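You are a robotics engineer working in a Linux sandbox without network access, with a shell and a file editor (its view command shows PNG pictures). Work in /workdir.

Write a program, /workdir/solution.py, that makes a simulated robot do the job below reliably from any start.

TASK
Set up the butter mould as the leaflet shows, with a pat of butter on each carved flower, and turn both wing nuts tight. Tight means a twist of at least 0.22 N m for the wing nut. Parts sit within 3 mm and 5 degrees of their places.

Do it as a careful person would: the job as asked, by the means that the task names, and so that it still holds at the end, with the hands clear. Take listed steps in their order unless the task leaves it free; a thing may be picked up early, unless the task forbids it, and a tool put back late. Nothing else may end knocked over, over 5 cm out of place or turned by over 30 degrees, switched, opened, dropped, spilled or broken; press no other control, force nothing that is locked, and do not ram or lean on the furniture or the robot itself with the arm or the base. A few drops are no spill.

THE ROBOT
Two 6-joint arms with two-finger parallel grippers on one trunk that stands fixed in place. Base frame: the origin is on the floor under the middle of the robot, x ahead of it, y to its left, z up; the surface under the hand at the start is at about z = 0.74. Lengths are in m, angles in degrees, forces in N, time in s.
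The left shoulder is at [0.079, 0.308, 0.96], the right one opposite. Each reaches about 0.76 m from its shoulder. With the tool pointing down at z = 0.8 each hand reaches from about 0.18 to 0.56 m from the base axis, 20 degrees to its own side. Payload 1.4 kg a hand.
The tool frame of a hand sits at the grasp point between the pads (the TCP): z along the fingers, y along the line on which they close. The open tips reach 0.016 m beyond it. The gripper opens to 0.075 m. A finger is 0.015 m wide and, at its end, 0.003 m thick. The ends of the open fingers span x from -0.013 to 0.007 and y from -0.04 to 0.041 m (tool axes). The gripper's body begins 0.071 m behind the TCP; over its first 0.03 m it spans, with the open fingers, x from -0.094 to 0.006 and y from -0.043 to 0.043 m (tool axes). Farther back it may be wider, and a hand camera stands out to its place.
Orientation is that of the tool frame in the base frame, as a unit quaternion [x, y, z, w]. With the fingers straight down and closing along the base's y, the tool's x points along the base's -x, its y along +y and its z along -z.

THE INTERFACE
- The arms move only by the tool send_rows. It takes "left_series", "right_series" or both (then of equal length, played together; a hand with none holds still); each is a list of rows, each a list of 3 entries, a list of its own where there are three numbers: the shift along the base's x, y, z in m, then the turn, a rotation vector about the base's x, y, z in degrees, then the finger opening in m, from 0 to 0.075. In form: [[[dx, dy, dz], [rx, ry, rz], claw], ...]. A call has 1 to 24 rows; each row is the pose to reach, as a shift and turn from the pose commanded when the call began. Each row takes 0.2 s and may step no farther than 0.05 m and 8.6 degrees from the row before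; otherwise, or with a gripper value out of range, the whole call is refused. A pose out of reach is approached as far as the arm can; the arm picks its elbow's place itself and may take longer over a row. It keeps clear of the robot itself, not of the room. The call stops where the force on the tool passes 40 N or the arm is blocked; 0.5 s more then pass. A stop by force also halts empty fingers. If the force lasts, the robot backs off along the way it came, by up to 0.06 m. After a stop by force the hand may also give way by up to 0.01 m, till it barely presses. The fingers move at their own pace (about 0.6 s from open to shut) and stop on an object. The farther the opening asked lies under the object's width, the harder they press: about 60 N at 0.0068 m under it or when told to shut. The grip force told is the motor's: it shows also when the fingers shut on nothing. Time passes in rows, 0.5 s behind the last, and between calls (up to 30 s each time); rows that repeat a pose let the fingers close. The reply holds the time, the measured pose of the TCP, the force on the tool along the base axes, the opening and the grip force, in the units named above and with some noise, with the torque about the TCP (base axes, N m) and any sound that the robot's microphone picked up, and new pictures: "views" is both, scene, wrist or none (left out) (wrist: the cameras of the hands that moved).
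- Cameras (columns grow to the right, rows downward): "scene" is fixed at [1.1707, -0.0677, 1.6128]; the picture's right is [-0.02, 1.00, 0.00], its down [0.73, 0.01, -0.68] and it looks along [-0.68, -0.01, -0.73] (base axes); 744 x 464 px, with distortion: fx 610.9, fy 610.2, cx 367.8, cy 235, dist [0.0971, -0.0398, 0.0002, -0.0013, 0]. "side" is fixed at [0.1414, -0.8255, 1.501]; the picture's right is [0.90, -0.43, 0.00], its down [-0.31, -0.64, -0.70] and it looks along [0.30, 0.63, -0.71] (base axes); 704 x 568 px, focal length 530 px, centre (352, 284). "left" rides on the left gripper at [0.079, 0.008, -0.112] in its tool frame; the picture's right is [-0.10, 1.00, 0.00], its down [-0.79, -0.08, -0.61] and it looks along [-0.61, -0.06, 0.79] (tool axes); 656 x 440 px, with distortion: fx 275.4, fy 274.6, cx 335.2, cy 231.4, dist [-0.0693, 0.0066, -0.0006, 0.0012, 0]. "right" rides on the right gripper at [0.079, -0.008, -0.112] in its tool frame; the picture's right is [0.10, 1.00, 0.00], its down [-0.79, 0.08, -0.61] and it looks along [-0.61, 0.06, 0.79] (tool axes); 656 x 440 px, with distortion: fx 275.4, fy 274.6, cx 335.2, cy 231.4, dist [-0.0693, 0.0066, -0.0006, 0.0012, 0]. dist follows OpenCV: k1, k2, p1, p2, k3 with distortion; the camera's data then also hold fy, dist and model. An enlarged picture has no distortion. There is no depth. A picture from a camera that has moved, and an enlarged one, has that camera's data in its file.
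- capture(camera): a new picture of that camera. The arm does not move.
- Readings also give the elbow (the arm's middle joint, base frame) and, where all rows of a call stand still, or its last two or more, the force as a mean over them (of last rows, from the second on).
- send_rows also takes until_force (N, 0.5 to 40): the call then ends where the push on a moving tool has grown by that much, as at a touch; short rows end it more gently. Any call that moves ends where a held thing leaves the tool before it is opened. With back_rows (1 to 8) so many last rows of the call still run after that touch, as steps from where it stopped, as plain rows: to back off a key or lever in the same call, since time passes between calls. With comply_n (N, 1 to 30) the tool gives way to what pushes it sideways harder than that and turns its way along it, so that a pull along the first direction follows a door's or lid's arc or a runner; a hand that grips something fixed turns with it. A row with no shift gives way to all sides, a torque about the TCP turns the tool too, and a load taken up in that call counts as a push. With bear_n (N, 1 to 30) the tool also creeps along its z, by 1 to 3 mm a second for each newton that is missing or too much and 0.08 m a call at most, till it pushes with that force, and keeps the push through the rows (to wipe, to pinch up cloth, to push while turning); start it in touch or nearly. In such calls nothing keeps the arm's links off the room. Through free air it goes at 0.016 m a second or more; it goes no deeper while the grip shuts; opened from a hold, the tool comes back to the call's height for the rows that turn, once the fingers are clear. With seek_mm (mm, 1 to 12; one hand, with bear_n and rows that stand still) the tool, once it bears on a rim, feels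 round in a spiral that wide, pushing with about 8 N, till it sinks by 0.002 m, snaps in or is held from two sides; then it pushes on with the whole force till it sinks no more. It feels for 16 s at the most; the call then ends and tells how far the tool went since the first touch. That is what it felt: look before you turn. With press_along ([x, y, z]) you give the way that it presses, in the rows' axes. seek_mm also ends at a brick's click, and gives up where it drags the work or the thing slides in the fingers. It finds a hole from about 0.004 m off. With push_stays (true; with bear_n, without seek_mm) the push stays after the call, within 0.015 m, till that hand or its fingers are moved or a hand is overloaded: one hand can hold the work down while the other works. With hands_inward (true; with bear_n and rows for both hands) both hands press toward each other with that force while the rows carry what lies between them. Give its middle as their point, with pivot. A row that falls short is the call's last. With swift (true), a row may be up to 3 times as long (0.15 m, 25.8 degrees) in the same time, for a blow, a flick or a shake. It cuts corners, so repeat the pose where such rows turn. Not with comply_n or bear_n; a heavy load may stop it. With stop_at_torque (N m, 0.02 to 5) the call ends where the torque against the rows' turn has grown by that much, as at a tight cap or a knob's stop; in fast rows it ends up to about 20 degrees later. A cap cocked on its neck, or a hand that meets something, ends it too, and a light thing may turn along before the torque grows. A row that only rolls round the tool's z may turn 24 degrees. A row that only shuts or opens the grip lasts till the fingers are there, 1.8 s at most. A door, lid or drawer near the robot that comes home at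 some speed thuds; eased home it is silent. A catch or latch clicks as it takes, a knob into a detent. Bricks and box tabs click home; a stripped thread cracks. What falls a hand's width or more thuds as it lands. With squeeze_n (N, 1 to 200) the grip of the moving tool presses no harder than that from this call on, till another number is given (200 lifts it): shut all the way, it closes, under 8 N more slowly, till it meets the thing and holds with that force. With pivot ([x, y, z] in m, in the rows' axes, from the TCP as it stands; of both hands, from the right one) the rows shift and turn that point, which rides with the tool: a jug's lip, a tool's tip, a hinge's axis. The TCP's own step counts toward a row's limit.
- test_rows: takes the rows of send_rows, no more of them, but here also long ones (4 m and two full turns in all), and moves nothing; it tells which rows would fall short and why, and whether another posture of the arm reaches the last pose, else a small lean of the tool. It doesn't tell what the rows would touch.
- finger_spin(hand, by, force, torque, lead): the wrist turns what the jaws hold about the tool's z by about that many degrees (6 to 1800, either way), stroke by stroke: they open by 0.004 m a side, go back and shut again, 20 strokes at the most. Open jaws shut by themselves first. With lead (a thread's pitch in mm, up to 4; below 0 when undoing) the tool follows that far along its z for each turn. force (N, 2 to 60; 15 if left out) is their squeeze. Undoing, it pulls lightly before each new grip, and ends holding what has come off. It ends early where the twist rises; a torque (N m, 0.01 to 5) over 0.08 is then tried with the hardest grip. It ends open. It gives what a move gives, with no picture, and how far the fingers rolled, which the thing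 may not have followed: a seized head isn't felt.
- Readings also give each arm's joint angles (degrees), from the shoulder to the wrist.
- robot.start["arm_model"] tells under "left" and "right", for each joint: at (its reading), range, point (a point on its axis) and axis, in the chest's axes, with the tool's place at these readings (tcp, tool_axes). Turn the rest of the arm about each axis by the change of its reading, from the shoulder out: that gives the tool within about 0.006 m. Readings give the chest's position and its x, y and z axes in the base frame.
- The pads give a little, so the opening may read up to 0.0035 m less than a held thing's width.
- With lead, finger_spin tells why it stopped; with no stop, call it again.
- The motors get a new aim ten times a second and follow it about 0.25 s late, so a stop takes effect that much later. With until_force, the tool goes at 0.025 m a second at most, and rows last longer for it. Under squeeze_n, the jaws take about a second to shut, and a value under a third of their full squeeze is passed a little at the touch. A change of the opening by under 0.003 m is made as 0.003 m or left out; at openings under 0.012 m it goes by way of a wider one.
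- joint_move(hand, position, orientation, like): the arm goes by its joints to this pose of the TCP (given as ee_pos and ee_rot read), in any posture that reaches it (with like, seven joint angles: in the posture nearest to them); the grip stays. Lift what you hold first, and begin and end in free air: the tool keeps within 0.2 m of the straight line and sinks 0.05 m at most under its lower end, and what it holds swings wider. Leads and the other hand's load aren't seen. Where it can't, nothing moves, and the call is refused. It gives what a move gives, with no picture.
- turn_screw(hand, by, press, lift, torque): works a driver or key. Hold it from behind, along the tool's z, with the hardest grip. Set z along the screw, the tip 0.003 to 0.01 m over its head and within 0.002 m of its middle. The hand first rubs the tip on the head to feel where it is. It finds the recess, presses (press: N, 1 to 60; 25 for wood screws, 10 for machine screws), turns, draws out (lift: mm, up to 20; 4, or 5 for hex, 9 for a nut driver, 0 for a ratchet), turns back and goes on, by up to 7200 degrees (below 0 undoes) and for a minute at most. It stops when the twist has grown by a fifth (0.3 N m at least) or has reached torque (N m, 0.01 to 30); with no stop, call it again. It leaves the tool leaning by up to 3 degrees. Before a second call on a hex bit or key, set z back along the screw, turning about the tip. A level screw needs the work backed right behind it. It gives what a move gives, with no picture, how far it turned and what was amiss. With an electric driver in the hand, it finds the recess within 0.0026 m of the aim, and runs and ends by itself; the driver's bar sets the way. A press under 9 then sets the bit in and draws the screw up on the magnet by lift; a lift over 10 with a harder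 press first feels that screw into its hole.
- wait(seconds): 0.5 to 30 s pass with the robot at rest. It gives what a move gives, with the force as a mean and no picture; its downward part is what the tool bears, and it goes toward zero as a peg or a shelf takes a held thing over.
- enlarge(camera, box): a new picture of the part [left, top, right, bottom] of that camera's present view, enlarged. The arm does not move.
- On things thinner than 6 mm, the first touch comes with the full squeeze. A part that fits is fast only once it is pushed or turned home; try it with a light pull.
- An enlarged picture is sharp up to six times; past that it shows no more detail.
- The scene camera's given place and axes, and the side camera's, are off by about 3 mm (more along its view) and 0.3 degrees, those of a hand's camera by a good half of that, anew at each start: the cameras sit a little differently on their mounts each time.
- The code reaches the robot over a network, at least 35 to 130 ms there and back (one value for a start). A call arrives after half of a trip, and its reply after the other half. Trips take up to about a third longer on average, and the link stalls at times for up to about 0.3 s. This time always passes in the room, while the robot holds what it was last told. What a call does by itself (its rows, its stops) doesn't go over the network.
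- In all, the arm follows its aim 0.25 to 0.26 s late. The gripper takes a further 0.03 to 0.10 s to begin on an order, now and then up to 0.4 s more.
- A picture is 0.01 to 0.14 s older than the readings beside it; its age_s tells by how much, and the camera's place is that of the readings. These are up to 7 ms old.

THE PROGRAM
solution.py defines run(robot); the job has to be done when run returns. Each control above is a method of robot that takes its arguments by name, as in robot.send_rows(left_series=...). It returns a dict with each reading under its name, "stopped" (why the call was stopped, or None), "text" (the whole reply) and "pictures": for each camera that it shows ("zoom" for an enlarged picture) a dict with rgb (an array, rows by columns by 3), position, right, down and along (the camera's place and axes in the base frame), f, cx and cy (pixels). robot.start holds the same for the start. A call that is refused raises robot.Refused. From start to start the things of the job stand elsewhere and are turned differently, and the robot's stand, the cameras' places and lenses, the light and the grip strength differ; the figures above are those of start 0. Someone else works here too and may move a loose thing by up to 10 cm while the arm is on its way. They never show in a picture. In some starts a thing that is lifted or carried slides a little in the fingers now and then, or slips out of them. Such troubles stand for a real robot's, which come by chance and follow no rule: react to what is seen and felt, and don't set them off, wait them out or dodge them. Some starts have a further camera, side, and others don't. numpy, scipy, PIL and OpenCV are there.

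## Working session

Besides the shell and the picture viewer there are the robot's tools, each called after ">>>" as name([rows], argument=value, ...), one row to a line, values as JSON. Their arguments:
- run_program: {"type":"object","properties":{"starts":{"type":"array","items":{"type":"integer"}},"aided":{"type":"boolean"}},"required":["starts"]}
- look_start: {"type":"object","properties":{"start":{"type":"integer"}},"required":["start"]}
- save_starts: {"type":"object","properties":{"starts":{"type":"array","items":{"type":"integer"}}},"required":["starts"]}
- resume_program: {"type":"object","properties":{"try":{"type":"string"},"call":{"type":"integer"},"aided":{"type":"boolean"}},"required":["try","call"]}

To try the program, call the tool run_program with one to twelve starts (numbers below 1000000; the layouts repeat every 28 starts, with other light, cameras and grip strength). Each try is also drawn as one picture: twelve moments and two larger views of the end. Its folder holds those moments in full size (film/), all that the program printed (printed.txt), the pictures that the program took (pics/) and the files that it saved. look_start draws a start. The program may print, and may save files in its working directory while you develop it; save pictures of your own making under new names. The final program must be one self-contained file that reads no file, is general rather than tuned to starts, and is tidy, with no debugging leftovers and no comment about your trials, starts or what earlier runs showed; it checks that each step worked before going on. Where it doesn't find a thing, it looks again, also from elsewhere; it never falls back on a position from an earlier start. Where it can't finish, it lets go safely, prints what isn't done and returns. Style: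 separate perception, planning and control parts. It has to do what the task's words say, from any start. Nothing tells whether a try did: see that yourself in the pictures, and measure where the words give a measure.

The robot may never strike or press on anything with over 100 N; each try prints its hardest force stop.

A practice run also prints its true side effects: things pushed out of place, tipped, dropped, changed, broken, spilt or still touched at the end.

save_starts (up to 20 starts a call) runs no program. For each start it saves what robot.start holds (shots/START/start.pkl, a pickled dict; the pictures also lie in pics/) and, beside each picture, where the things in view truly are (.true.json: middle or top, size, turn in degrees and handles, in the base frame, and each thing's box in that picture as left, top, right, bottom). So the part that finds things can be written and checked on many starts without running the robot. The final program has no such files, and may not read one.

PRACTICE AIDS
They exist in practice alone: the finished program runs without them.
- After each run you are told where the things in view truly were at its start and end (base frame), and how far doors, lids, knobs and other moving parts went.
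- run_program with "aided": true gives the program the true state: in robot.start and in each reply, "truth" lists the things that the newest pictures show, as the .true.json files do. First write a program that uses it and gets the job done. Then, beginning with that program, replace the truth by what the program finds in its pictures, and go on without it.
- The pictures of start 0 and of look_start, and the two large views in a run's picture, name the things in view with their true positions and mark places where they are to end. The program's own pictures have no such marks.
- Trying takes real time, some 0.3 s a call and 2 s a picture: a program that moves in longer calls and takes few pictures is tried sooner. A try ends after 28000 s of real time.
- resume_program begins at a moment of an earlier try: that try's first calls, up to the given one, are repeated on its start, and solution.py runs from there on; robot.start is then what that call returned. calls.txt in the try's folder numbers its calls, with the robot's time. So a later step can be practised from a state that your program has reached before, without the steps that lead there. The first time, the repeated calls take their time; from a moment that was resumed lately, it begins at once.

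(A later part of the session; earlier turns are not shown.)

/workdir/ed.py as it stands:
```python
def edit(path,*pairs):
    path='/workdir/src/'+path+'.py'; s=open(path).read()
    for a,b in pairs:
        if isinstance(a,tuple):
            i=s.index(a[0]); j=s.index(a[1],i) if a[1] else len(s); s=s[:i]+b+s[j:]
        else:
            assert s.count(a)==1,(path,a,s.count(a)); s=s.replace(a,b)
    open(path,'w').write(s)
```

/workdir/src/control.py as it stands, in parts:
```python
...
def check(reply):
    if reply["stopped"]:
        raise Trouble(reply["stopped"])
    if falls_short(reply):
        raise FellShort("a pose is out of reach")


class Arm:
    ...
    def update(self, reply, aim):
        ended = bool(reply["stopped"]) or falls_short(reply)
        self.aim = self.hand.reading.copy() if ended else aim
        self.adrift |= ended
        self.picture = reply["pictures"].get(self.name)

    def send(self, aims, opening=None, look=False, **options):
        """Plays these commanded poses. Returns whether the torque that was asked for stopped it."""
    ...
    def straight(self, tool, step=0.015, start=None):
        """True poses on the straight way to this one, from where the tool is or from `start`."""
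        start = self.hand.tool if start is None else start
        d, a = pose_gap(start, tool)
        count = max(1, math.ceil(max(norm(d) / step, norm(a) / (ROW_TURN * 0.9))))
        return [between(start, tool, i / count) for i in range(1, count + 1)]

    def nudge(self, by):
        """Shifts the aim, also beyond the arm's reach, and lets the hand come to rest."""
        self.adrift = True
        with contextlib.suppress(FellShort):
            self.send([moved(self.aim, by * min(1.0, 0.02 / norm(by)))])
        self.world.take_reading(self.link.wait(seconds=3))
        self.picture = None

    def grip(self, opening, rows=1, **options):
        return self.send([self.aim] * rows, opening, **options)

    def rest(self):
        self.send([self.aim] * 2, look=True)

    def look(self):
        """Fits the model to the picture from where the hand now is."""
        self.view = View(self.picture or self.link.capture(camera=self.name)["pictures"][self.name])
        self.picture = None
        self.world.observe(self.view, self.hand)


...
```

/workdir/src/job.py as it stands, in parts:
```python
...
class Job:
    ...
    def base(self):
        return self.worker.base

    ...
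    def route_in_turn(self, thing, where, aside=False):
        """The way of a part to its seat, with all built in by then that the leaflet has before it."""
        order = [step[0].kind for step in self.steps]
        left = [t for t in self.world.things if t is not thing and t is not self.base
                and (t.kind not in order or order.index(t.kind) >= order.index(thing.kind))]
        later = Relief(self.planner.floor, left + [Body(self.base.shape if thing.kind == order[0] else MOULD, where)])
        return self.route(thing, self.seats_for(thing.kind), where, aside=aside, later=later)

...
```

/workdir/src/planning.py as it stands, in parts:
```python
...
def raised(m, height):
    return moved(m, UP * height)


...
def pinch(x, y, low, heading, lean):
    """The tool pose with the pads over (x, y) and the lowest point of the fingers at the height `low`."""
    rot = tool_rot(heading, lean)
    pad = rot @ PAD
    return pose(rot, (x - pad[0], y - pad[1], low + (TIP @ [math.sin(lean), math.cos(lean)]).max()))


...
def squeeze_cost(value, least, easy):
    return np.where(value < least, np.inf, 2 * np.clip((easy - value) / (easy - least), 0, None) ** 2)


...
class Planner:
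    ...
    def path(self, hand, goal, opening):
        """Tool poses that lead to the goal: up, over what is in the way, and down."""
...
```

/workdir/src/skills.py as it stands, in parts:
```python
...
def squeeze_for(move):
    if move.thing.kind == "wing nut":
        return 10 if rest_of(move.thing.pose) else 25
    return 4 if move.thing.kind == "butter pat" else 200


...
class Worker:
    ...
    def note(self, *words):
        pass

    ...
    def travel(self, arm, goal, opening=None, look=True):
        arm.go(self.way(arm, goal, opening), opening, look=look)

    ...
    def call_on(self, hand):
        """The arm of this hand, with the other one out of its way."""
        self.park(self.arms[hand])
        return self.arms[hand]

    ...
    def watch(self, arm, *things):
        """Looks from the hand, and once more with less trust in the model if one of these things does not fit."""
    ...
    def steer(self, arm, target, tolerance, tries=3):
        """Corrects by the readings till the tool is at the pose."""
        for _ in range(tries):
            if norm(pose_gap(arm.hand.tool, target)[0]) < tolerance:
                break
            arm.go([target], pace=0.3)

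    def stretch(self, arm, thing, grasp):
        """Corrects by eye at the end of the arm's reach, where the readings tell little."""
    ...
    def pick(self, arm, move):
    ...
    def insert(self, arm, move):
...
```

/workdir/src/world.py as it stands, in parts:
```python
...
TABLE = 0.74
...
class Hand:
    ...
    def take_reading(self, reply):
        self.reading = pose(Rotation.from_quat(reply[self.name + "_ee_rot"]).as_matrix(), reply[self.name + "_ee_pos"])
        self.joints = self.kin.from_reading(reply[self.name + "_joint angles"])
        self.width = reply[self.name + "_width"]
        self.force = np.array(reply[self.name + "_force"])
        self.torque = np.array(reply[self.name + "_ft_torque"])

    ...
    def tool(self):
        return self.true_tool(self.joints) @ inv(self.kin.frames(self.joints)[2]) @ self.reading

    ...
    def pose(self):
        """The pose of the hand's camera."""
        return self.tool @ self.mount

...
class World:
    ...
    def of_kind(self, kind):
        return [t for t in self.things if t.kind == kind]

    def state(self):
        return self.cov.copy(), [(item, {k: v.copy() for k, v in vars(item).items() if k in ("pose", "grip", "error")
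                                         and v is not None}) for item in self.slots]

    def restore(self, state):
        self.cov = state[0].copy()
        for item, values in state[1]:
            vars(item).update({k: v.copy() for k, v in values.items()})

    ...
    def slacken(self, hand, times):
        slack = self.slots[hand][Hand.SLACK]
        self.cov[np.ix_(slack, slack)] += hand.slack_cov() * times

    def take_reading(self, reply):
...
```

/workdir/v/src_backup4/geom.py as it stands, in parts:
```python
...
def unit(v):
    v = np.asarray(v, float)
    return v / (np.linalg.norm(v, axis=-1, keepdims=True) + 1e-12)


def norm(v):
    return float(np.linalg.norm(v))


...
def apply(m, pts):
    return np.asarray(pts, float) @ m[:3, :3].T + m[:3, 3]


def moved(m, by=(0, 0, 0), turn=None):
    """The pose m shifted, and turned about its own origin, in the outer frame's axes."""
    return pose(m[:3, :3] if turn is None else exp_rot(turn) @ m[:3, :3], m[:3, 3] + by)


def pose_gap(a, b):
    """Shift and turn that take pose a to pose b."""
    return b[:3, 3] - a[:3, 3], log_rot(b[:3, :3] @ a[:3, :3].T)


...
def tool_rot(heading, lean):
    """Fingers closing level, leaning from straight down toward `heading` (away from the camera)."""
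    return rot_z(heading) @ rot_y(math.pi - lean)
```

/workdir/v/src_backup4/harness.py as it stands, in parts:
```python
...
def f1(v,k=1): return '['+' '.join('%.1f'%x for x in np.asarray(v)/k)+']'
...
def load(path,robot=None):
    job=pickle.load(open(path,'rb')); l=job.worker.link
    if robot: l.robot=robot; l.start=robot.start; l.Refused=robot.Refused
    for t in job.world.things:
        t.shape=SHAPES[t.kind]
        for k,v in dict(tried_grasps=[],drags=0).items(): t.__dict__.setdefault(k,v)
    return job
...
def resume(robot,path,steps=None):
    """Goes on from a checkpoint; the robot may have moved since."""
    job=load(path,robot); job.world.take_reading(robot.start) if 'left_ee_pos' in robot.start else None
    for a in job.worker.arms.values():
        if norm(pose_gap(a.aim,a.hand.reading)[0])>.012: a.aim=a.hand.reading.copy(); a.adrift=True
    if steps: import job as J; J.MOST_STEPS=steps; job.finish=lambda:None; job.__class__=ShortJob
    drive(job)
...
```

```bash
cd /workdir; cut -c1-250 runs/047_start18/log.txt; cat > t_rows.py <<'E'
import pickle,sys,numpy as np
d,h,a,b=sys.argv[1],sys.argv[2],int(sys.argv[3]),int(sys.argv[4])
for n in range(a,b+1):
    try: k,kw,r=pickle.load(open(f'/workdir/runs/{d}/rec/{n:03d}.pkl','rb'))
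    except Exception: break
    if h+'_ee_pos' not in r: continue
    s=kw.get(h+'_series')
    print(n,k[:4],(len(s),np.round(np.array(s[-1][0])*1000,1).tolist(),np.round(s[-1][1],1).tolist()) if s else '',np.round(np.array(r[h+'_ee_pos'])*1000,1),r[h+'_joint angles'][1],'%.1f'%(r[h+'_joint angles'][3]-13.8),r[h+'_force'],r[h+'_width'])
E
python t_rows.py 047_start18 left 122 160
```

```text
[121 346s] === move carved plate left cost 12.2 lean 54 w 66 [773.1 381.5 739.9] -> [560.0 -60.0 740.0] False rough
[124 358s] look l carve 0.67/105 | bad: ['leafl']
[125 362s] look l carve 0.95/103 | bad: []
[126 366s] look l carve 0.83/45 | bad: []
[126 366s] miss [17.7  7.7  2.3] 15.93
  [127] > left hand out of reach, approached as far as the arm can: row 1 (row 1: the arm is stretched; short by 0.015 m and 0.0 degrees)
[129 371s] look l carve 0.95/48 | bad: ['leafl']
[129 371s] miss [18.7  4.5  2.4] 4.73
  [130] > left hand out of reach, approached as far as the arm can: row 1 (row 1: the arm is stretched; short by 0.019 m and 0.0 degrees)
[132 375s] look l carve 1.00/43 | bad: []
[132 375s] miss [22.   2.6  2.7] 4.83
  [133] > left hand out of reach, approached as far as the arm can: row 1 (row 1: the arm is stretched; short by 0.02 m and 0.0 degrees)
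[135 380s] look l carve 1.00/43 | bad: []
[135 380s] miss [22.3  3.   2.7] 4.93
  [136] > left hand out of reach, approached as far as the arm can: row 1 (row 1: the arm is stretched; short by 0.02 m and 0.0 degrees)
[138 385s] look l carve 0.98/86 | bad: []
[138 385s] miss [20.7  0.8 -5.2] 4.93
  [139] > left hand out of reach, approached as far as the arm can: row 1 (row 1: the arm is stretched; short by 0.02 m and 0.0 degrees)
[141 389s] look l carve 0.98/91 | bad: []
[141 389s] grasp miss [-21.0 -0.7 5.6] [-0.2 -1.8 -1.1]
[141] TROUBLE the hand does not get to the carved plate
CK 141 65s real 2s cpu
Trouble: the hand does not get to the carved plate
STUCK too many tries have failed
122 send (15, [-113.5, 238.2, 86.2], [-3.4, 15.8, 42.0]) [242.8 453.1 981. ] 6.1 85.0 [0.0, -0.4, -0.3] 0.0448
123 send (24, [496.0, -62.8, -179.4], [12.4, -54.5, -30.1]) [738.5 391.5 798.9] 80.3 13.8 [5.5, 0.9, -0.7] 0.0747
124 send (5, [0.0, 0.0, 0.0], [0.0, 0.0, 0.0]) [736.4 391.2 796.3] 79.4 16.0 [-2.1, -0.5, -0.9] 0.0747
125 send (17, [0.0, 7.0, -37.5], [0.2, 0.1, 1.5]) [740.8 397.4 769.5] 83.4 14.7 [1.7, 0.0, 0.4] 0.0747
126 send (19, [-1.5, -3.6, -21.2], [0.4, 0.3, -0.7]) [737.7 394.7 741.5] 85.8 15.9 [-2.7, 0.0, 0.1] 0.0747
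127 send (1, [17.7, 7.7, 2.3], [0.0, 0.0, 0.0]) [736.8 395.7 731.4] 91.9 4.7 [3.7, -0.3, -0.6] 0.0747
128 wait  [745.3 397.1 739.8] 91.7 4.7 [3.3, 1.3, -2.2] 0.0747
130 send (1, [18.7, 4.5, 2.4], [0.0, 0.0, 0.0]) [745.2 397.1 739.8] 91.7 4.7 [3.5, -0.3, -0.5] 0.0747
131 wait  [745.2 397.1 739.8] 91.7 4.8 [3.6, 0.6, -1.6] 0.0747
133 send (1, [19.7, 2.4, 2.4], [0.0, 0.0, 0.0]) [745.1 397.1 739.8] 91.7 4.8 [3.5, -0.5, -1.2] 0.0747
134 wait  [745.  397.  739.7] 91.6 4.9 [3.5, 0.4, -1.1] 0.0747
136 send (1, [19.7, 2.6, 2.4], [0.0, 0.0, 0.0]) [743.2 396.5 743.9] 90.6 5.5 [-4.3, -1.3, 0.3] 0.0747
137 wait  [745.  396.9 748. ] 90.7 4.9 [-3.0, 0.8, 0.8] 0.0747
139 send (1, [19.4, 0.7, -4.9], [0.0, 0.0, 0.0]) [745.  396.9 748.1] 90.7 4.9 [-2.3, -0.7, 0.1] 0.0747
140 wait  [745.2 396.9 748.3] 90.7 4.8 [-2.1, 0.2, 1.2] 0.0747
```

```bash
cd /workdir; cat > solution.py <<'E'
import sys; sys.path.insert(0,'/workdir/src')
from harness import *
import harness
def run(robot):
    job=load('/workdir/runs/042_start18/ck/121.pkl',robot); w=job.worker; W=job.world
    hand=W.hands['left']; arm=w.call_on(hand)
    t=max(W.of_kind('carved plate'),key=lambda t:t.pose[0,3])
    def T(lean,low,back): return pinch(t.pose[0,3]-back,t.pose[1,3],TABLE+low*MM,5*DEG,lean*DEG)
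    w.travel(arm,T(54,40,.06),OPEN); w.watch(arm,t)
    arm.go(arm.straight(T(54,15,.06)),look=True); w.watch(arm,t)
    for lean in (54,57,60,63,66):
        for low in (14,8,2,-4):
            try: arm.go(arm.straight(T(lean,low,.06),.004),free=low>10 and lean<58,look=True)
            except Trouble as e: print(e); return
            w.watch(arm,t); d,r=pose_gap(T(lean,low,.06),hand.tool)
            pts=apply(hand.tool,CLOUD.at(OPEN)); 
            print(w.link.n,lean,low,'miss',f1(d,MM),f1(r,DEG),'F',f1(hand.force),'M',f1(hand.torque*10),'tip %.1f hull %.1f'%((pts[CLOUD.tip,2].min()-TABLE)/MM,(pts[~CLOUD.tip][:,2].min()-TABLE)/MM),'sag %.1f'%((hand.reading[2,3]-arm.aim[2,3])/MM))
        arm.go(arm.straight(T(lean,25,.06),.01))
E
```

```text
(no output)
```

>>> resume_program(try="042_start18", call=121, aided=true)

```text
start 18: the program ran to its end; ended at 397 s after 28 calls; force stops 0; side effects: none; picture: runs/048_start18/film.png
truly, at the start (base frame, m): mould base middle [0.512, 0.038, 0.8], turned -89.0 degrees; long side middle [0.414, 0.437, 0.776], turned 31.0 degrees; long side middle [0.44, 0.394, 0.776], turned 31.0 degrees; cross board middle [0.466, 0.351, 0.773], turned 31.0 degrees; cross board middle [0.492, 0.309, 0.773], turned 31.0 degrees; cross board middle [0.518, 0.266, 0.773], turned 31.0 degrees; carved plate middle [0.764, 0.393, 0.746], turned -94.0 degrees; butter pat middle [0.461, -0.181, 0.762], turned -6.0 degrees; pressing block middle [0.389, 0.146, 0.756], turned -139.0 degrees; carved plate middle [0.469, -0.377, 0.746], turned 41.0 degrees; butter pat middle [0.453, -0.266, 0.762], turned -6.0 degrees; pressing block middle [0.687, -0.345, 0.756], turned 83.0 degrees; press bar middle [0.351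, -0.214, 0.747], turned 95.0 degrees; wing nut middle [0.372, -0.014, 0.749], turned -106.0 degrees; wing nut middle [0.685, -0.212, 0.749], turned 127.0 degrees; butter slate middle [0.457, -0.224, 0.744], turned -96.0 degrees
truly, at the end (base frame, m): mould base middle [0.365, 0.092, 0.8], turned -90.0 degrees; long side middle [0.414, 0.437, 0.776], turned 31.0 degrees; long side middle [0.44, 0.394, 0.776], turned 31.0 degrees; cross board middle [0.466, 0.351, 0.773], turned 31.0 degrees; cross board middle [0.492, 0.309, 0.773], turned 31.0 degrees; cross board middle [0.518, 0.266, 0.773], turned 31.0 degrees; carved plate middle [0.764, 0.393, 0.746], turned -94.0 degrees; butter pat middle [0.461, -0.181, 0.762], turned -6.0 degrees; pressing block middle [0.359, -0.459, 0.756], turned -160.0 degrees; carved plate middle [0.469, -0.377, 0.746], turned 41.0 degrees; butter pat middle [0.453, -0.266, 0.762], turned -6.0 degrees; pressing block middle [0.687, -0.345, 0.756], turned 83.0 degrees; press bar middle [0.351, -0.214, 0.747], turned 95.0 degrees; wing nut middle [0.524, -0.432, 0.749], turned 170.0 degrees; board stand middle [0.466, 0.351, 0.75], turned -59.0 degrees; little fir middle [0.38, -0.59, 0.767], turned -90.0 degrees
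[123 354s] look l carve 0.99/88 | bad: ['leafl']
125 54 14 miss [-0.2 1.1 -1.1] [0.0 -0.0 0.1] F [-0.6 -0.1 0.9] M [0.4 0.1 -0.1] tip 12.9 hull 18.0 sag 1.6
126 54 8 miss [0.5 0.5 2.2] [0.0 -0.3 0.2] F [-1.7 -0.1 0.8] M [0.0 0.3 -0.1] tip 10.3 hull 14.7 sag 4.0
127 54 2 miss [1.0 0.7 1.3] [-0.2 -0.4 0.2] F [-1.2 -0.4 1.1] M [0.2 0.3 -0.1] tip 3.3 hull 7.5 sag 3.3
128 54 -4 miss [1.7 0.6 3.8] [-0.2 -0.6 0.1] F [-6.2 -0.8 2.3] M [-0.4 0.0 -0.7] tip -0.2 hull 3.3 sag 5.6
130 57 14 miss [1.6 0.4 1.7] [-0.2 -0.1 0.1] F [-1.1 0.5 1.5] M [0.1 0.3 -0.1] tip 15.5 hull 11.7 sag 5.2
131 57 8 miss [0.4 0.7 0.8] [0.3 -0.1 0.2] F [-0.6 0.5 0.5] M [0.0 1.0 0.0] tip 8.6 hull 4.8 sag 4.8
132 57 2 miss [0.7 0.4 2.4] [0.0 -0.1 0.1] F [-0.7 -0.9 1.8] M [0.0 3.4 1.0] tip 4.4 hull 0.5 sag 4.5
133 57 -4 miss [1.1 0.4 8.4] [0.1 -0.1 0.1] F [-8.8 -1.4 5.9] M [-0.4 5.4 0.6] tip 4.4 hull 0.4 sag 10.1
135 60 14 miss [0.1 -0.2 0.4] [-0.2 -0.2 0.0] F [-0.6 0.1 0.5] M [0.1 0.1 0.1] tip 14.3 hull 1.6 sag 5.0
136 60 8 miss [1.0 -0.2 5.7] [-0.0 -0.3 0.1] F [-2.9 -0.6 1.3] M [-0.2 3.3 0.1] tip 13.7 hull 0.5 sag 7.4
137 60 2 miss [2.3 -0.0 12.1] [0.0 -0.5 0.0] F [-5.8 -0.8 7.7] M [-0.2 9.9 0.4] tip 14.2 hull 0.4 sag 13.5
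138 60 -4 miss [4.5 0.4 18.9] [0.2 -0.7 0.0] F [-5.7 -0.2 8.7] M [-0.7 13.8 0.4] tip 15.0 hull 0.5 sag 20.7
140 63 14 miss [1.0 -0.3 7.3] [0.9 0.6 -0.3] F [-1.6 -0.2 7.0] M [-1.2 14.8 0.9] tip 20.5 hull 1.3 sag 10.8
141 63 8 miss [0.8 0.7 13.8] [0.4 0.5 0.1] F [-4.2 -1.3 9.4] M [-1.3 17.7 0.0] tip 21.4 hull 1.7 sag 16.9
142 63 2 miss [2.3 0.8 20.5] [0.3 0.4 -0.1] F [-6.6 -1.7 11.3] M [-1.0 17.7 0.3] tip 22.2 hull 2.3 sag 22.0
143 63 -4 miss [3.0 1.3 26.8] [0.1 0.3 0.1] F [-10.1 -0.8 13.1] M [-1.6 21.8 0.6] tip 22.7 hull 2.3 sag 28.3
145 66 14 miss [-1.9 1.0 12.9] [-0.2 1.9 0.3] F [-7.4 -1.2 13.0] M [-1.9 25.1 0.0] tip 26.5 hull 2.2 sag 15.8
146 66 8 miss [3.0 1.8 23.3] [-0.0 0.4 0.3] F [-7.9 -1.5 12.3] M [-1.2 20.1 0.7] tip 31.2 hull 2.5 sag 23.7
147 66 2 miss [4.0 1.8 29.6] [0.0 0.2 0.2] F [-11.0 -1.9 15.2] M [-2.2 24.6 0.7] tip 31.5 hull 2.4 sag 30.4
148 66 -4 miss [6.5 2.2 37.7] [0.2 -0.5 0.2] F [-11.8 -1.6 18.9] M [-2.6 30.8 -0.1] tip 33.7 hull 2.4 sag 37.9
```

```bash
cd /workdir; python - <<'E'
from ed import edit
edit('control',(('    def nudge(self, by):','    def grip(self'),''))
edit('skills',(('    def stretch(self, arm','    def pick(self'),''),
('''        strained = hand.joints[2] < CREEPS_BELOW
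        if strained:
            self.stretch(arm, thing, move.tool)
        else:
            self.steer(arm, tool(0), (4 if touching else 1.5) * MM)
''','''        self.steer(arm, tool(0), (4 if touching else 1.5) * MM)
'''),
('''        if norm(pose_gap(hand.tool, tool(0))[0]) > 8 * MM:
''','''        miss, ahead = pose_gap(hand.tool, tool(0))[0], -unit(np.cross(UP, hand.tool[:3, 1]))
        if norm(miss - ahead * np.clip(miss @ ahead, 0, 10 * MM * (move.rough and not touching))) > 8 * MM:
'''))
edit('planning',('(15, 22, 28, 34, 41, 48, 54))','(15, 22, 28, 34, 41, 48, 55))'),('(15, 25, 33, 41, 48, 54), (-20, 20))','(15, 25, 33, 41, 48, 55), (-20, 20))'),
('''    cost = squeeze_cost(spare, 2 * MM, 70 * MM) + 4 * (spare < STRAIN) + squeeze_cost(room, 4 * DEG, 22 * DEG)
''','''    strain = (spare < STRAIN) * (7 - 4 * spare / STRAIN)
    cost = squeeze_cost(spare, -5 * MM, 70 * MM) + strain + squeeze_cost(room, 4 * DEG, 22 * DEG)
'''))
E
python - <<'E'
import sys; sys.path.insert(0,'/workdir/src')
from harness import *
T=pose(tool_rot(0,40*DEG),(0,0,0)); print(T[:3,2],-unit(np.cross(UP,T[:3,1])))
E
cat > solution.py <<'E'
import sys; sys.path.insert(0,'/workdir/src')
from harness import *
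import harness
def run(robot):
    harness.VERB=True
    resume(robot,'/workdir/runs/042_start18/ck/121.pkl',1)
E
```

```text
[ 0.6  0.  -0.8] [ 1. -0. -0.]
```

>>> resume_program(try="042_start18", call=121)

```text
start 18: the program ran to its end; ended at 379 s after 9 calls; force stops 0; side effects: none; picture: runs/049_start18/film.png
truly, at the start (base frame, m): mould base middle [0.512, 0.038, 0.8], turned -89.0 degrees; long side middle [0.414, 0.437, 0.776], turned 31.0 degrees; long side middle [0.44, 0.394, 0.776], turned 31.0 degrees; cross board middle [0.466, 0.351, 0.773], turned 31.0 degrees; cross board middle [0.492, 0.309, 0.773], turned 31.0 degrees; cross board middle [0.518, 0.266, 0.773], turned 31.0 degrees; carved plate middle [0.764, 0.393, 0.746], turned -94.0 degrees; butter pat middle [0.461, -0.181, 0.762], turned -6.0 degrees; pressing block middle [0.389, 0.146, 0.756], turned -139.0 degrees; carved plate middle [0.469, -0.377, 0.746], turned 41.0 degrees; butter pat middle [0.453, -0.266, 0.762], turned -6.0 degrees; pressing block middle [0.687, -0.345, 0.756], turned 83.0 degrees; press bar middle [0.351, -0.214, 0.747], turned 95.0 degrees; wing nut middle [0.372, -0.014, 0.749], turned -106.0 degrees; wing nut middle [0.685, -0.212, 0.749], turned 127.0 degrees; butter slate middle [0.457, -0.224, 0.744], turned -96.0 degrees
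truly, at the end (base frame, m): mould base middle [0.365, 0.092, 0.8], turned -90.0 degrees; long side middle [0.414, 0.437, 0.776], turned 31.0 degrees; long side middle [0.44, 0.394, 0.776], turned 31.0 degrees; cross board middle [0.466, 0.351, 0.773], turned 31.0 degrees; cross board middle [0.492, 0.309, 0.773], turned 31.0 degrees; cross board middle [0.518, 0.266, 0.773], turned 31.0 degrees; carved plate middle [0.764, 0.393, 0.746], turned -94.0 degrees; butter pat middle [0.461, -0.181, 0.762], turned -6.0 degrees; pressing block middle [0.359, -0.459, 0.756], turned -160.0 degrees; carved plate middle [0.469, -0.377, 0.746], turned 41.0 degrees; butter pat middle [0.453, -0.266, 0.762], turned -6.0 degrees; pressing block middle [0.687, -0.345, 0.756], turned 83.0 degrees; press bar middle [0.351, -0.214, 0.747], turned 95.0 degrees; wing nut middle [0.524, -0.432, 0.749], turned 170.0 degrees; board stand middle [0.466, 0.351, 0.75], turned -59.0 degrees; little fir middle [0.38, -0.59, 0.767], turned -90.0 degrees
calls 130 troubles 1 ['STUCK too many tries have failed'] STUCK too many tries have failed
```

```bash
cd /workdir; cut -c1-250 runs/049_start18/log.txt; python t_rows.py 049_start18 left 122 160
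```

```text
[121 346s] === move carved plate left cost 14.1 lean 55 w 66 [773.1 381.5 739.9] -> [560.0 -60.0 740.0] False rough
[124 358s] look l carve 0.77/108 | bad: ['leafl']
[125 362s] look l carve 0.98/106 | bad: []
[126 367s] look l carve 1.00/45 | bad: []
[129 378s] grasp miss [-15.1 -2.1 4.2] [0.0 -0.2 0.0]
[130 379s] width 0.0 66.0
[130] TROUBLE the grip on the carved plate failed
CK 130 43s real 2s cpu
Trouble: the grip on the carved plate failed
STUCK too many tries have failed
122 send (15, [-113.5, 238.2, 86.2], [-3.4, 15.8, 42.0]) [242.8 453.4 981.3] 6.0 85.0 [0.3, -0.3, -0.2] 0.0448
123 send (24, [498.9, -62.2, -180.5], [12.6, -55.4, -30.0]) [740.2 392.  795.8] 80.2 15.2 [5.3, 0.8, -0.5] 0.0747
124 send (5, [0.0, 0.0, 0.0], [0.0, 0.0, 0.0]) [740.1 392.  795.7] 80.2 15.2 [3.4, 0.8, 0.2] 0.0747
125 send (17, [1.8, 4.2, -39.1], [0.3, -0.4, 1.2]) [746.9 396.  766.1] 84.5 14.4 [1.9, 1.0, 0.1] 0.0747
126 send (19, [-4.1, 0.2, -18.9], [-0.1, 0.9, -0.5]) [739.5 395.1 740.7] 85.9 16.3 [-1.1, -0.7, 0.9] 0.0747
127 send (15, [-0.5, 0.9, 0.0], [-0.5, 0.1, 0.4]) [739.4 395.9 740.3] 86.6 14.9 [1.6, 0.0, 0.2] 0.0747
128 send (15, [3.5, -2.1, 8.8], [0.3, -0.9, -0.6]) [741.9 394.7 746.6] 86.2 14.4 [2.3, 1.2, -1.7] 0.0747
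129 send (15, [0.1, 2.2, 0.7], [0.1, -0.1, 0.1]) [742.1 395.8 747.8] 86.4 13.8 [2.1, 0.2, -0.6] 0.0747
130 send (1, [0.0, 0.0, 0.0], [0.0, 0.0, 0.0]) [741.6 395.4 749.1] 85.1 16.4 [-3.6, -0.5, -0.1] 0.0
```

```bash
cd /workdir; python - <<'E'
from ed import edit
edit('control',('''    def grip(self, opening, rows=1''','''    def snatch(self, ahead):
        """Draws back, darts out again and shuts. A nearly straight arm swings out farther than it comes to rest."""
        out = self.aim
        self.send([moved(out, -ahead * 0.03)] * 14)
        rows = self.rows([out] * 2)
        self.opening = 0.0
        reply = self.link.send_rows(**{self.name + "_series": rows + self.rows([out] * 14)}, squeeze_n=200)
        self.world.take_reading(reply)
        self.update(reply, out)
        check(reply)

    def grip(self, opening, rows=1'''))
edit('skills',('''        if norm(miss - ahead * np.clip(miss @ ahead, 0, 10 * MM * (move.rough and not touching))) > 8 * MM:
''','''        short = np.clip(miss @ ahead, 0, 0.03 * (hand.joints[2] < CREEPS_BELOW))
        if norm(miss - ahead * short) > 8 * MM:
'''),
('''        arm.grip(0, squeeze_n=squeeze_for(move))
        self.note("width"''','''        if short > 7 * MM:
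            arm.snatch(ahead)
        else:
            arm.grip(0, squeeze_n=squeeze_for(move))
        self.note("width"'''))
E
```

```text
(no output)
```

>>> resume_program(try="042_start18", call=121)

```text
start 18: the program ran to its end; ended at 385 s after 10 calls; force stops 0; side effects: none; picture: runs/050_start18/film.png
truly, at the start (base frame, m): mould base middle [0.512, 0.038, 0.8], turned -89.0 degrees; long side middle [0.414, 0.437, 0.776], turned 31.0 degrees; long side middle [0.44, 0.394, 0.776], turned 31.0 degrees; cross board middle [0.466, 0.351, 0.773], turned 31.0 degrees; cross board middle [0.492, 0.309, 0.773], turned 31.0 degrees; cross board middle [0.518, 0.266, 0.773], turned 31.0 degrees; carved plate middle [0.764, 0.393, 0.746], turned -94.0 degrees; butter pat middle [0.461, -0.181, 0.762], turned -6.0 degrees; pressing block middle [0.389, 0.146, 0.756], turned -139.0 degrees; carved plate middle [0.469, -0.377, 0.746], turned 41.0 degrees; butter pat middle [0.453, -0.266, 0.762], turned -6.0 degrees; pressing block middle [0.687, -0.345, 0.756], turned 83.0 degrees; press bar middle [0.351, -0.214, 0.747], turned 95.0 degrees; wing nut middle [0.372, -0.014, 0.749], turned -106.0 degrees; wing nut middle [0.685, -0.212, 0.749], turned 127.0 degrees; butter slate middle [0.457, -0.224, 0.744], turned -96.0 degrees
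truly, at the end (base frame, m): mould base middle [0.365, 0.092, 0.8], turned -90.0 degrees; long side middle [0.414, 0.437, 0.776], turned 31.0 degrees; long side middle [0.44, 0.394, 0.776], turned 31.0 degrees; cross board middle [0.466, 0.351, 0.773], turned 31.0 degrees; cross board middle [0.492, 0.309, 0.773], turned 31.0 degrees; cross board middle [0.518, 0.266, 0.773], turned 31.0 degrees; carved plate middle [0.764, 0.396, 0.746], turned -95.0 degrees; butter pat middle [0.461, -0.181, 0.762], turned -6.0 degrees; pressing block middle [0.359, -0.459, 0.756], turned -160.0 degrees; carved plate middle [0.469, -0.377, 0.746], turned 41.0 degrees; butter pat middle [0.453, -0.266, 0.762], turned -6.0 degrees; pressing block middle [0.687, -0.345, 0.756], turned 83.0 degrees; press bar middle [0.351, -0.214, 0.747], turned 95.0 degrees; wing nut middle [0.524, -0.432, 0.749], turned 170.0 degrees; board stand middle [0.466, 0.351, 0.75], turned -59.0 degrees; little fir middle [0.38, -0.59, 0.767], turned -90.0 degrees
calls 131 troubles 1 ['STUCK too many tries have failed'] STUCK too many tries have failed
```

```bash
cd /workdir; cut -c1-250 runs/050_start18/log.txt; python t_rows.py 050_start18 left 126 160
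```

```text
[121 346s] === move carved plate left cost 14.1 lean 55 w 66 [773.1 381.5 739.9] -> [560.0 -60.0 740.0] False rough
[124 358s] look l carve 0.70/107 | bad: ['leafl']
[125 362s] look l carve 0.86/108 | bad: ['leafl']
[126 367s] look l carve 0.90/93 | bad: []
[129 378s] grasp miss [-11.9 -1.7 2.2] [0.2 -0.8 0.1]
[131 385s] width 0.0 66.0
[131] TROUBLE the grip on the carved plate failed
CK 131 43s real 2s cpu
Trouble: the grip on the carved plate failed
STUCK too many tries have failed
126 send (20, [-1.1, -4.5, -21.3], [0.6, 0.6, 0.9]) [742.  395.9 746.7] 85.2 16.5 [-2.6, 0.1, 0.8] 0.0747
127 send (15, [-2.3, -1.6, -3.6], [-0.1, 0.7, -0.3]) [740.7 395.  740.6] 86.0 16.1 [-2.2, -0.4, 0.4] 0.0747
128 send (15, [4.2, 1.5, 11.2], [0.1, -1.1, 0.3]) [741.4 395.2 748.1] 84.7 17.3 [-6.0, -1.4, 1.3] 0.0747
129 send (15, [-2.3, -0.6, -6.9], [-0.0, 0.6, -0.2]) [742.3 395.  745.6] 85.8 15.6 [0.6, -0.1, 0.1] 0.0747
130 send (14, [-29.9, 2.5, 0.0], [0.0, 0.0, 0.0]) [711.6 395.3 752.3] 72.1 42.4 [-5.0, -1.4, 1.6] 0.0747
131 send (16, [29.9, -2.5, 0.0], [0.0, 0.0, 0.0]) [746.  395.4 753.2] 85.7 14.7 [2.9, 1.6, 0.2] 0.0
```

```bash
cd /workdir; cat > solution.py <<'E'
import sys; sys.path.insert(0,'/workdir/src')
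from harness import *
import harness
def run(robot):
    job=load('/workdir/runs/042_start18/ck/121.pkl',robot); w=job.worker; W=job.world
    hand=W.hands['left']; arm=w.call_on(hand)
    t=max(W.of_kind('carved plate'),key=lambda t:t.pose[0,3])
    m=job.route_in_turn(t,job.base.pose)
    def T(h): return raised(t.pose@m.tool,h)
    w.travel(arm,T(.05),OPEN); w.watch(arm,t)
    arm.go(arm.straight(T(.015)),look=True); w.watch(arm,t)
    arm.go(arm.straight(T(0)),look=True); w.watch(arm,t); w.steer(arm,T(0),.002,2)
    ahead=-unit(np.cross(UP,hand.tool[:3,1])); out=arm.aim
    def show(tag):
        st=W.state(); W.slacken(hand,100); arm.look(); d,r=pose_gap(T(0),hand.tool)
        print(w.link.n,tag,'t%.1f'%w.link.clock,'miss',f1(d,MM),f1(r,DEG),'e %.1f'%(hand.joints[2]/DEG),'seen %.2f'%t.seen[0],'F',f1(hand.force)); W.restore(st)
    arm.rest(); show('static')
    for back,further,low,n in ((.03,0,.004,1),(.03,.004,.004,1),(.03,.004,.004,2),(.044,.004,.004,1),(.02,.004,.004,1)):
        far=moved(out,ahead*further-UP*low)
        arm.send([moved(far,-ahead*back+UP*.002)]*14)
        try: arm.send([far]*n,look=True)
        except Trouble as e: print(e)
        show((back,further,low,n))
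E
```

```text
(no output)
```

>>> resume_program(try="042_start18", call=121)

```text
start 18: the program ran to its end; ended at 397 s after 18 calls; force stops 0; side effects: none; picture: runs/051_start18/film.png
truly, at the start (base frame, m): mould base middle [0.512, 0.038, 0.8], turned -89.0 degrees; long side middle [0.414, 0.437, 0.776], turned 31.0 degrees; long side middle [0.44, 0.394, 0.776], turned 31.0 degrees; cross board middle [0.466, 0.351, 0.773], turned 31.0 degrees; cross board middle [0.492, 0.309, 0.773], turned 31.0 degrees; cross board middle [0.518, 0.266, 0.773], turned 31.0 degrees; carved plate middle [0.764, 0.393, 0.746], turned -94.0 degrees; butter pat middle [0.461, -0.181, 0.762], turned -6.0 degrees; pressing block middle [0.389, 0.146, 0.756], turned -139.0 degrees; carved plate middle [0.469, -0.377, 0.746], turned 41.0 degrees; butter pat middle [0.453, -0.266, 0.762], turned -6.0 degrees; pressing block middle [0.687, -0.345, 0.756], turned 83.0 degrees; press bar middle [0.351, -0.214, 0.747], turned 95.0 degrees; wing nut middle [0.372, -0.014, 0.749], turned -106.0 degrees; wing nut middle [0.685, -0.212, 0.749], turned 127.0 degrees; butter slate middle [0.457, -0.224, 0.744], turned -96.0 degrees
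truly, at the end (base frame, m): mould base middle [0.365, 0.092, 0.8], turned -90.0 degrees; long side middle [0.414, 0.437, 0.776], turned 31.0 degrees; long side middle [0.44, 0.394, 0.776], turned 31.0 degrees; cross board middle [0.466, 0.351, 0.773], turned 31.0 degrees; cross board middle [0.492, 0.309, 0.773], turned 31.0 degrees; cross board middle [0.518, 0.266, 0.773], turned 31.0 degrees; carved plate middle [0.766, 0.396, 0.746], turned -91.0 degrees; butter pat middle [0.461, -0.181, 0.762], turned -6.0 degrees; pressing block middle [0.359, -0.459, 0.756], turned -160.0 degrees; carved plate middle [0.469, -0.377, 0.746], turned 41.0 degrees; butter pat middle [0.453, -0.266, 0.762], turned -6.0 degrees; pressing block middle [0.687, -0.345, 0.756], turned 83.0 degrees; press bar middle [0.351, -0.214, 0.747], turned 95.0 degrees; wing nut middle [0.524, -0.432, 0.749], turned 170.0 degrees; little fir middle [0.38, -0.59, 0.767], turned -90.0 degrees; board stand middle [0.466, 0.351, 0.75], turned -59.0 degrees
[124 358s] look l carve 0.79/107 | bad: ['leafl']
[125 362s] look l carve 0.81/106 | bad: ['leafl']
129 static t374.3 miss [-19.3 -1.3 0.9] [0.2 -0.7 1.1] e 14.0 seen 0.99 F [1.5 0.6 0.0]
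131 (0.03, 0, 0.004, 1) t378.6 miss [1.9 -8.1 -7.3] [-4.5 -1.9 2.7] e 14.6 seen 0.62 F [0.5 0.9 -0.9]
133 (0.03, 0.004, 0.004, 1) t383.1 miss [-5.7 -28.2 -4.7] [3.5 0.2 -3.2] e 3.2 seen 0.81 F [-1.8 -1.3 1.7]
135 (0.03, 0.004, 0.004, 2) t387.8 miss [-6.5 -6.0 -7.4] [1.6 0.1 -0.3] e 2.5 seen 0.94 F [2.1 0.6 -2.9]
137 (0.044, 0.004, 0.004, 1) t392.4 miss [-14.7 -31.9 2.8] [2.1 4.2 -1.1] e 4.1 seen 0.79 F [-1.7 -0.3 1.3]
139 (0.02, 0.004, 0.004, 1) t396.9 miss [7.6 -6.0 -4.4] [2.3 -2.3 -0.6] e 4.5 seen 0.79 F [-2.6 -0.4 1.8]
```

```bash
cd /workdir; cat > solution.py <<'E'
import sys; sys.path.insert(0,'/workdir/src')
from harness import *
import harness
def run(robot):
    job=load('/workdir/runs/042_start18/ck/121.pkl',robot); w=job.worker; W=job.world
    hand=W.hands['left']; arm=w.call_on(hand)
    t=max(W.of_kind('carved plate'),key=lambda t:t.pose[0,3])
    m=job.route_in_turn(t,job.base.pose)
    def T(h): return raised(t.pose@m.tool,h)
    w.travel(arm,T(.05),OPEN); w.watch(arm,t)
    arm.go(arm.straight(T(.015)),look=True); w.watch(arm,t)
    arm.go(arm.straight(T(0)),look=True); w.watch(arm,t); w.steer(arm,T(0),.002,2)
    ahead=-unit(np.cross(UP,hand.tool[:3,1])); out=arm.aim
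    for back,further,low,n in ((.03,.003,.006,3),(.03,.003,.006,2),(.02,.003,.006,2),(.02,.003,.01,3),(.03,.003,.01,4)):
        far=moved(out,ahead*further-UP*low)
        arm.send([moved(far,-ahead*back+UP*.002)]*14,OPEN,look=True); w.watch(arm,t)
        d=pose_gap(hand.tool,T(0))[0]; print('before',f1(d,MM),f1(hand.force))
        far=moved(far,np.cross(UP,ahead)*(d@np.cross(UP,ahead)))
        rows=arm.rows([far]*n); arm.opening=0.
        reply=w.link.send_rows(left_series=rows+arm.rows([far]*3),squeeze_n=200); W.take_reading(reply); arm.update(reply,far)
        print((back,further,low,n),'width',hand.width,'e %.1f'%(hand.joints[2]/DEG),f1(hand.reading[:3,3],MM),f1(hand.force))
        if hand.width>.05:
            arm.send([moved(arm.aim,-ahead*.02*k+UP*.005*k) for k in (1,2,3)]+[moved(arm.aim,-ahead*.06+UP*.015)]*10); print('held',hand.width); return
        arm.grip(OPEN,4)
E
```

```text
(no output)
```

>>> resume_program(try="042_start18", call=121)

```text
start 18: the program crashed; ended at 389 s after 13 calls; force stops 0; side effects: none; picture: runs/052_start18/film.png
truly, at the start (base frame, m): mould base middle [0.512, 0.038, 0.8], turned -89.0 degrees; long side middle [0.414, 0.437, 0.776], turned 31.0 degrees; long side middle [0.44, 0.394, 0.776], turned 31.0 degrees; cross board middle [0.466, 0.351, 0.773], turned 31.0 degrees; cross board middle [0.492, 0.309, 0.773], turned 31.0 degrees; cross board middle [0.518, 0.266, 0.773], turned 31.0 degrees; carved plate middle [0.764, 0.393, 0.746], turned -94.0 degrees; butter pat middle [0.461, -0.181, 0.762], turned -6.0 degrees; pressing block middle [0.389, 0.146, 0.756], turned -139.0 degrees; carved plate middle [0.469, -0.377, 0.746], turned 41.0 degrees; butter pat middle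 [0.453, -0.266, 0.762], turned -6.0 degrees; pressing block middle [0.687, -0.345, 0.756], turned 83.0 degrees; press bar middle [0.351, -0.214, 0.747], turned 95.0 degrees; wing nut middle [0.372, -0.014, 0.749], turned -106.0 degrees; wing nut middle [0.685, -0.212, 0.749], turned 127.0 degrees; butter slate middle [0.457, -0.224, 0.744], turned -96.0 degrees
truly, at the end (base frame, m): mould base middle [0.365, 0.092, 0.8], turned -90.0 degrees; long side middle [0.414, 0.437, 0.776], turned 31.0 degrees; long side middle [0.44, 0.394, 0.776], turned 31.0 degrees; cross board middle [0.466, 0.351, 0.773], turned 31.0 degrees; cross board middle [0.492, 0.309, 0.773], turned 31.0 degrees; cross board middle [0.518, 0.266, 0.773], turned 31.0 degrees; carved plate middle [0.768, 0.397, 0.746], turned -92.0 degrees; butter pat middle [0.461, -0.181, 0.762], turned -6.0 degrees; pressing block middle [0.359, -0.459, 0.756], turned -160.0 degrees; carved plate middle [0.469, -0.377, 0.746], turned 41.0 degrees; butter pat middle [0.453, -0.266, 0.762], turned -6.0 degrees; pressing block middle [0.687, -0.345, 0.756], turned 83.0 degrees; press bar middle [0.351, -0.214, 0.747], turned 95.0 degrees; wing nut middle [0.524, -0.432, 0.749], turned 170.0 degrees; little fir middle [0.38, -0.59, 0.767], turned -90.0 degrees; board stand middle [0.466, 0.351, 0.75], turned -59.0 degrees
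[124 358s] look l carve 0.78/107 | bad: ['leafl']
before [32.3 2.6 -11.2] [-7.4 -1.6 2.0]
(0.03, 0.003, 0.006, 3) width 0.0 e 2.0 [753.3 400.1 760.9] [-2.8 -0.1 1.5]
before [34.4 -1.6 2.6] [5.7 0.8 -0.3]
(0.03, 0.003, 0.006, 2) width 0.0 e 1.5 [732.7 393.6 715.1] [0.4 -0.1 -2.3]
  [134] STOP stopped in row 4 (left hand): the arm was blocked; the commanded pose is now the measured one
  [134] > stops so far: 1
  [134] > stopped in row 4 (left hand): the arm was blocked; the commanded pose is now the measured one
Traceback (most recent call last):
  File "solution.py", line 24, in run
    arm.grip(OPEN,4)
    ~~~~~~~~^^^^^^^^
  File "/workdir/src/control.py", line 141, in grip
    return self.send([self.aim] * rows, opening, **options)
           ~~~~~~~~~^^^^^^^^^^^^^^^^^^^^^^^^^^^^^^^^^^^^^^^
  File "/workdir/src/control.py", line 83, in send
    check(reply)
    ~~~~~^^^^^^^
  File "/workdir/src/control.py", line 43, in check
    raise Trouble(reply["stopped"])
control.Trouble: stopped in row 4 (left hand): the arm was blocked; the commanded pose is now the measured one
```

```bash
cd /workdir; python - <<'E'
from ed import edit
edit('control',(('    def snatch(self','    def grip(self'),''))
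edit('skills',('''0.03 * (hand.joints[2] < CREEPS_BELOW))''','''0.02 * (hand.joints[2] < CREEPS_BELOW))'''),
('''        if short > 7 * MM:
            arm.snatch(ahead)
        else:
            arm.grip(0, squeeze_n=squeeze_for(move))
''','''        if short > 5 * MM and move.rough:
            arm.go([tool(-8 * MM)], free=False)
        arm.grip(0, squeeze_n=squeeze_for(move))
'''))
E
cat > solution.py <<'E'
import sys; sys.path.insert(0,'/workdir/src')
from harness import *
import harness
def run(robot):
    harness.VERB=True
    resume(robot,'/workdir/runs/042_start18/ck/121.pkl',5)
E
```

```text
(no output)
```

>>> resume_program(try="042_start18", call=121)

```text
start 18: the program ran to its end; ended at 458 s after 30 calls; force stops 2, the hardest at 40 N; side effects: none; picture: runs/053_start18/film.png
truly, at the start (base frame, m): mould base middle [0.512, 0.038, 0.8], turned -89.0 degrees; long side middle [0.414, 0.437, 0.776], turned 31.0 degrees; long side middle [0.44, 0.394, 0.776], turned 31.0 degrees; cross board middle [0.466, 0.351, 0.773], turned 31.0 degrees; cross board middle [0.492, 0.309, 0.773], turned 31.0 degrees; cross board middle [0.518, 0.266, 0.773], turned 31.0 degrees; carved plate middle [0.764, 0.393, 0.746], turned -94.0 degrees; butter pat middle [0.461, -0.181, 0.762], turned -6.0 degrees; pressing block middle [0.389, 0.146, 0.756], turned -139.0 degrees; carved plate middle [0.469, -0.377, 0.746], turned 41.0 degrees; butter pat middle [0.453, -0.266, 0.762], turned -6.0 degrees; pressing block middle [0.687, -0.345, 0.756], turned 83.0 degrees; press bar middle [0.351, -0.214, 0.747], turned 95.0 degrees; wing nut middle [0.372, -0.014, 0.749], turned -106.0 degrees; wing nut middle [0.685, -0.212, 0.749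], turned 127.0 degrees; butter slate middle [0.457, -0.224, 0.744], turned -96.0 degrees
truly, at the end (base frame, m): mould base middle [0.365, 0.092, 0.8], turned -90.0 degrees; long side middle [0.414, 0.437, 0.776], turned 31.0 degrees; long side middle [0.44, 0.394, 0.776], turned 31.0 degrees; cross board middle [0.466, 0.351, 0.773], turned 31.0 degrees; cross board middle [0.492, 0.309, 0.773], turned 31.0 degrees; cross board middle [0.518, 0.266, 0.773], turned 31.0 degrees; carved plate middle [0.775, 0.414, 0.746], turned -113.0 degrees; butter pat middle [0.461, -0.181, 0.762], turned -6.0 degrees; pressing block middle [0.359, -0.459, 0.756], turned -160.0 degrees; carved plate middle [0.469, -0.377, 0.746], turned 41.0 degrees; butter pat middle [0.453, -0.266, 0.762], turned -6.0 degrees; pressing block middle [0.687, -0.345, 0.756], turned 83.0 degrees; press bar middle [0.351, -0.214, 0.747], turned 95.0 degrees; wing nut middle [0.524, -0.432, 0.749], turned 170.0 degrees; board stand middle [0.466, 0.351, 0.75], turned -59.0 degrees; little fir middle [0.38, -0.59, 0.767], turned -90.0 degrees
calls 151 troubles 3 ['STUCK too many tries have failed'] STUCK too many tries have failed
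```

```bash
cd /workdir; cut -c1-250 runs/053_start18/log.txt; python t_rows.py 053_start18 left 126 135
```

```text
[121 346s] === move carved plate left cost 14.1 lean 55 w 66 [773.1 381.5 739.9] -> [560.0 -60.0 740.0] False rough
[124 358s] look l carve 0.99/109 | bad: []
[125 363s] look l carve 1.00/44 | bad: ['leafl']
[126 367s] look l carve 0.98/45 | bad: ['leafl']
  [128] STOP stopped in row 4 (left hand): the force on the tool passed its limit at 40 N (the readings are from after the stop); the commanded pose is now the measured one
  [128] > stops so far: 1, the hardest at 40 N
  [128] > stopped in row 4 (left hand): the force on the tool passed its limit at 40 N (the readings are from after the stop); the commanded pose is now the measured one
[128] TROUBLE stopped in row 4 (left hand): the force on the tool passed its limit at 40 N (the readings are from after the stop); the commanded pose is now the measured one
CK 128 32s real 3s cpu
Trouble: stopped in row 4 (left hand): the force on the tool passed its limit at 40 N (the readings are from after the stop); the commanded pose is now the measured one
  [129] STOP stopped in row 9 (left hand): the force on the tool passed its limit at 40 N (the readings are from after the stop); the commanded pose is now the measured one
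  [129] > stops so far: 2, the hardest at 40 N
  [129] > stopped in row 9 (left hand): the force on the tool passed its limit at 40 N (the readings are from after the stop); the commanded pose is now the measured one
Trouble: stopped in row 9 (left hand): the force on the tool passed its limit at 40 N (the readings are from after the stop); the commanded pose is now the measured one
  [130] > stops so far: 2, the hardest at 40 N
  [131] > stops so far: 2, the hardest at 40 N
[131 382s] === move carved plate left cost 16.4 lean 55 w 66 [778.8 380.0 739.9] -> [560.0 -60.0 740.0] False rough
  [132] > stops so far: 2, the hardest at 40 N
[132 387s] look l carve 0.83/104 | bad: ['leafl']
  [133] > stops so far: 2, the hardest at 40 N
[133 392s] look l carve 0.92/105 | bad: ['leafl']
  [134] > stops so far: 2, the hardest at 40 N
[134 396s] look l carve 0.99/93 | bad: ['leafl']
  [135] > stops so far: 2, the hardest at 40 N
  [136] > stops so far: 2, the hardest at 40 N
  [137] > stops so far: 2, the hardest at 40 N
[137 407s] grasp miss [-17.9 -3.0 3.2] [0.2 -0.2 0.2]
  [138] > stops so far: 2, the hardest at 40 N
  [139] > stops so far: 2, the hardest at 40 N
[139 412s] width 0.0 66.0
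[139] TROUBLE the grip on the carved plate failed
CK 139 71s real 4s cpu
Trouble: the grip on the carved plate failed
  [140] > stops so far: 2, the hardest at 40 N
  [141] > stops so far: 2, the hardest at 40 N
  [142] > stops so far: 2, the hardest at 40 N
[142 422s] spot carved plate was [781.0 379.2 739.9] ('q 0.19 share 1.00', '[841.4 411.7 739.7]', 26, 0) [([0.764, 0.393, 0.746], -94.0, 0), ([0.469, -0.377, 0.746], 41.0, 0)]
  [143] > stops so far: 2, the hardest at 40 N
[143 427s] spot carved plate was [781.3 378.9 739.9] ('q 0.97 share 1.00', '[782.7 378.2 740.1]', 84, 0) [([0.764, 0.393, 0.746], -94.0, 0), ([0.469, -0.377, 0.746], 41.0, 0)]
CK 143 94s real 5s cpu
[143 427s] === move carved plate left cost 18.4 lean 55 w 66 [782.7 378.2 740.1] -> [560.0 -60.0 740.0] False rough
  [144] > stops so far: 2, the hardest at 40 N
[144 433s] look l carve 1.00/101 | bad: []
  [145] > stops so far: 2, the hardest at 40 N
[145 438s] look l carve 0.85/100 | bad: ['leafl']
  [146] > stops so far: 2, the hardest at 40 N
[146 442s] look l carve 0.99/85 | bad: []
  [147] > stops so far: 2, the hardest at 40 N
  [148] > stops so far: 2, the hardest at 40 N
  [149] > stops so far: 2, the hardest at 40 N
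[149 453s] grasp miss [-18.9 -1.7 4.2] [0.0 -0.9 0.1]
  [150] > stops so far: 2, the hardest at 40 N
  [151] > stops so far: 2, the hardest at 40 N
[151 458s] width 0.0 66.0
[151] TROUBLE the grip on the carved plate failed
CK 151 134s real 7s cpu
Trouble: the grip on the carved plate failed
STUCK too many tries have failed
126 send (17, [5.9, 8.7, 9.0], [0.4, -2.1, 0.6]) [739.8 397.1 740.3] 89.4 8.4 [4.1, 0.0, 0.1] 0.0747
127 send (15, [1.5, 5.8, 4.5], [0.0, -0.6, 0.7]) [745.7 404.5 759.4] 86.2 12.1 [-5.5, -1.4, 2.0] 0.0747
128 send (16, [-4.1, -5.4, -19.4], [-0.2, 1.4, -0.0]) [743.  401.8 741.3] 89.5 8.8 [-0.5, 0.8, -0.4] 0.0747
129 send (15, [-1.8, 0.4, 2.8], [0.1, -0.4, 0.0]) [742.6 402.3 759.9] 82.6 19.7 [-7.2, -1.0, 0.8] 0.0747
130 send (15, [1.2, 1.0, 2.4], [0.1, -0.4, 0.0]) [748.9 404.  767.1] 83.8 16.5 [4.4, 1.3, -0.3] 0.0747
131 send (20, [7.0, 1.8, 51.2], [0.4, -1.5, 0.1]) [755.8 405.4 815.1] 81.0 12.3 [3.6, 1.2, 0.6] 0.0747
132 send (17, [-12.5, -7.0, -21.1], [-0.7, 4.4, -0.7]) [743.2 399.8 797.9] 81.4 12.6 [-1.2, 0.3, 0.7] 0.0747
133 send (17, [1.7, -3.8, -37.9], [0.3, -0.2, -0.1]) [744.5 395.4 758.9] 85.1 14.3 [-5.9, -0.6, 0.6] 0.0747
134 send (18, [1.8, 0.9, -13.6], [-0.4, -1.0, -0.1]) [749.3 396.7 754.4] 86.0 14.7 [-7.3, -1.8, 1.4] 0.0747
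135 send (15, [-3.1, -1.7, -3.4], [0.4, 1.0, -0.7]) [744.8 395.  745.8] 86.9 13.8 [-2.3, -0.5, 1.0] 0.0747
```

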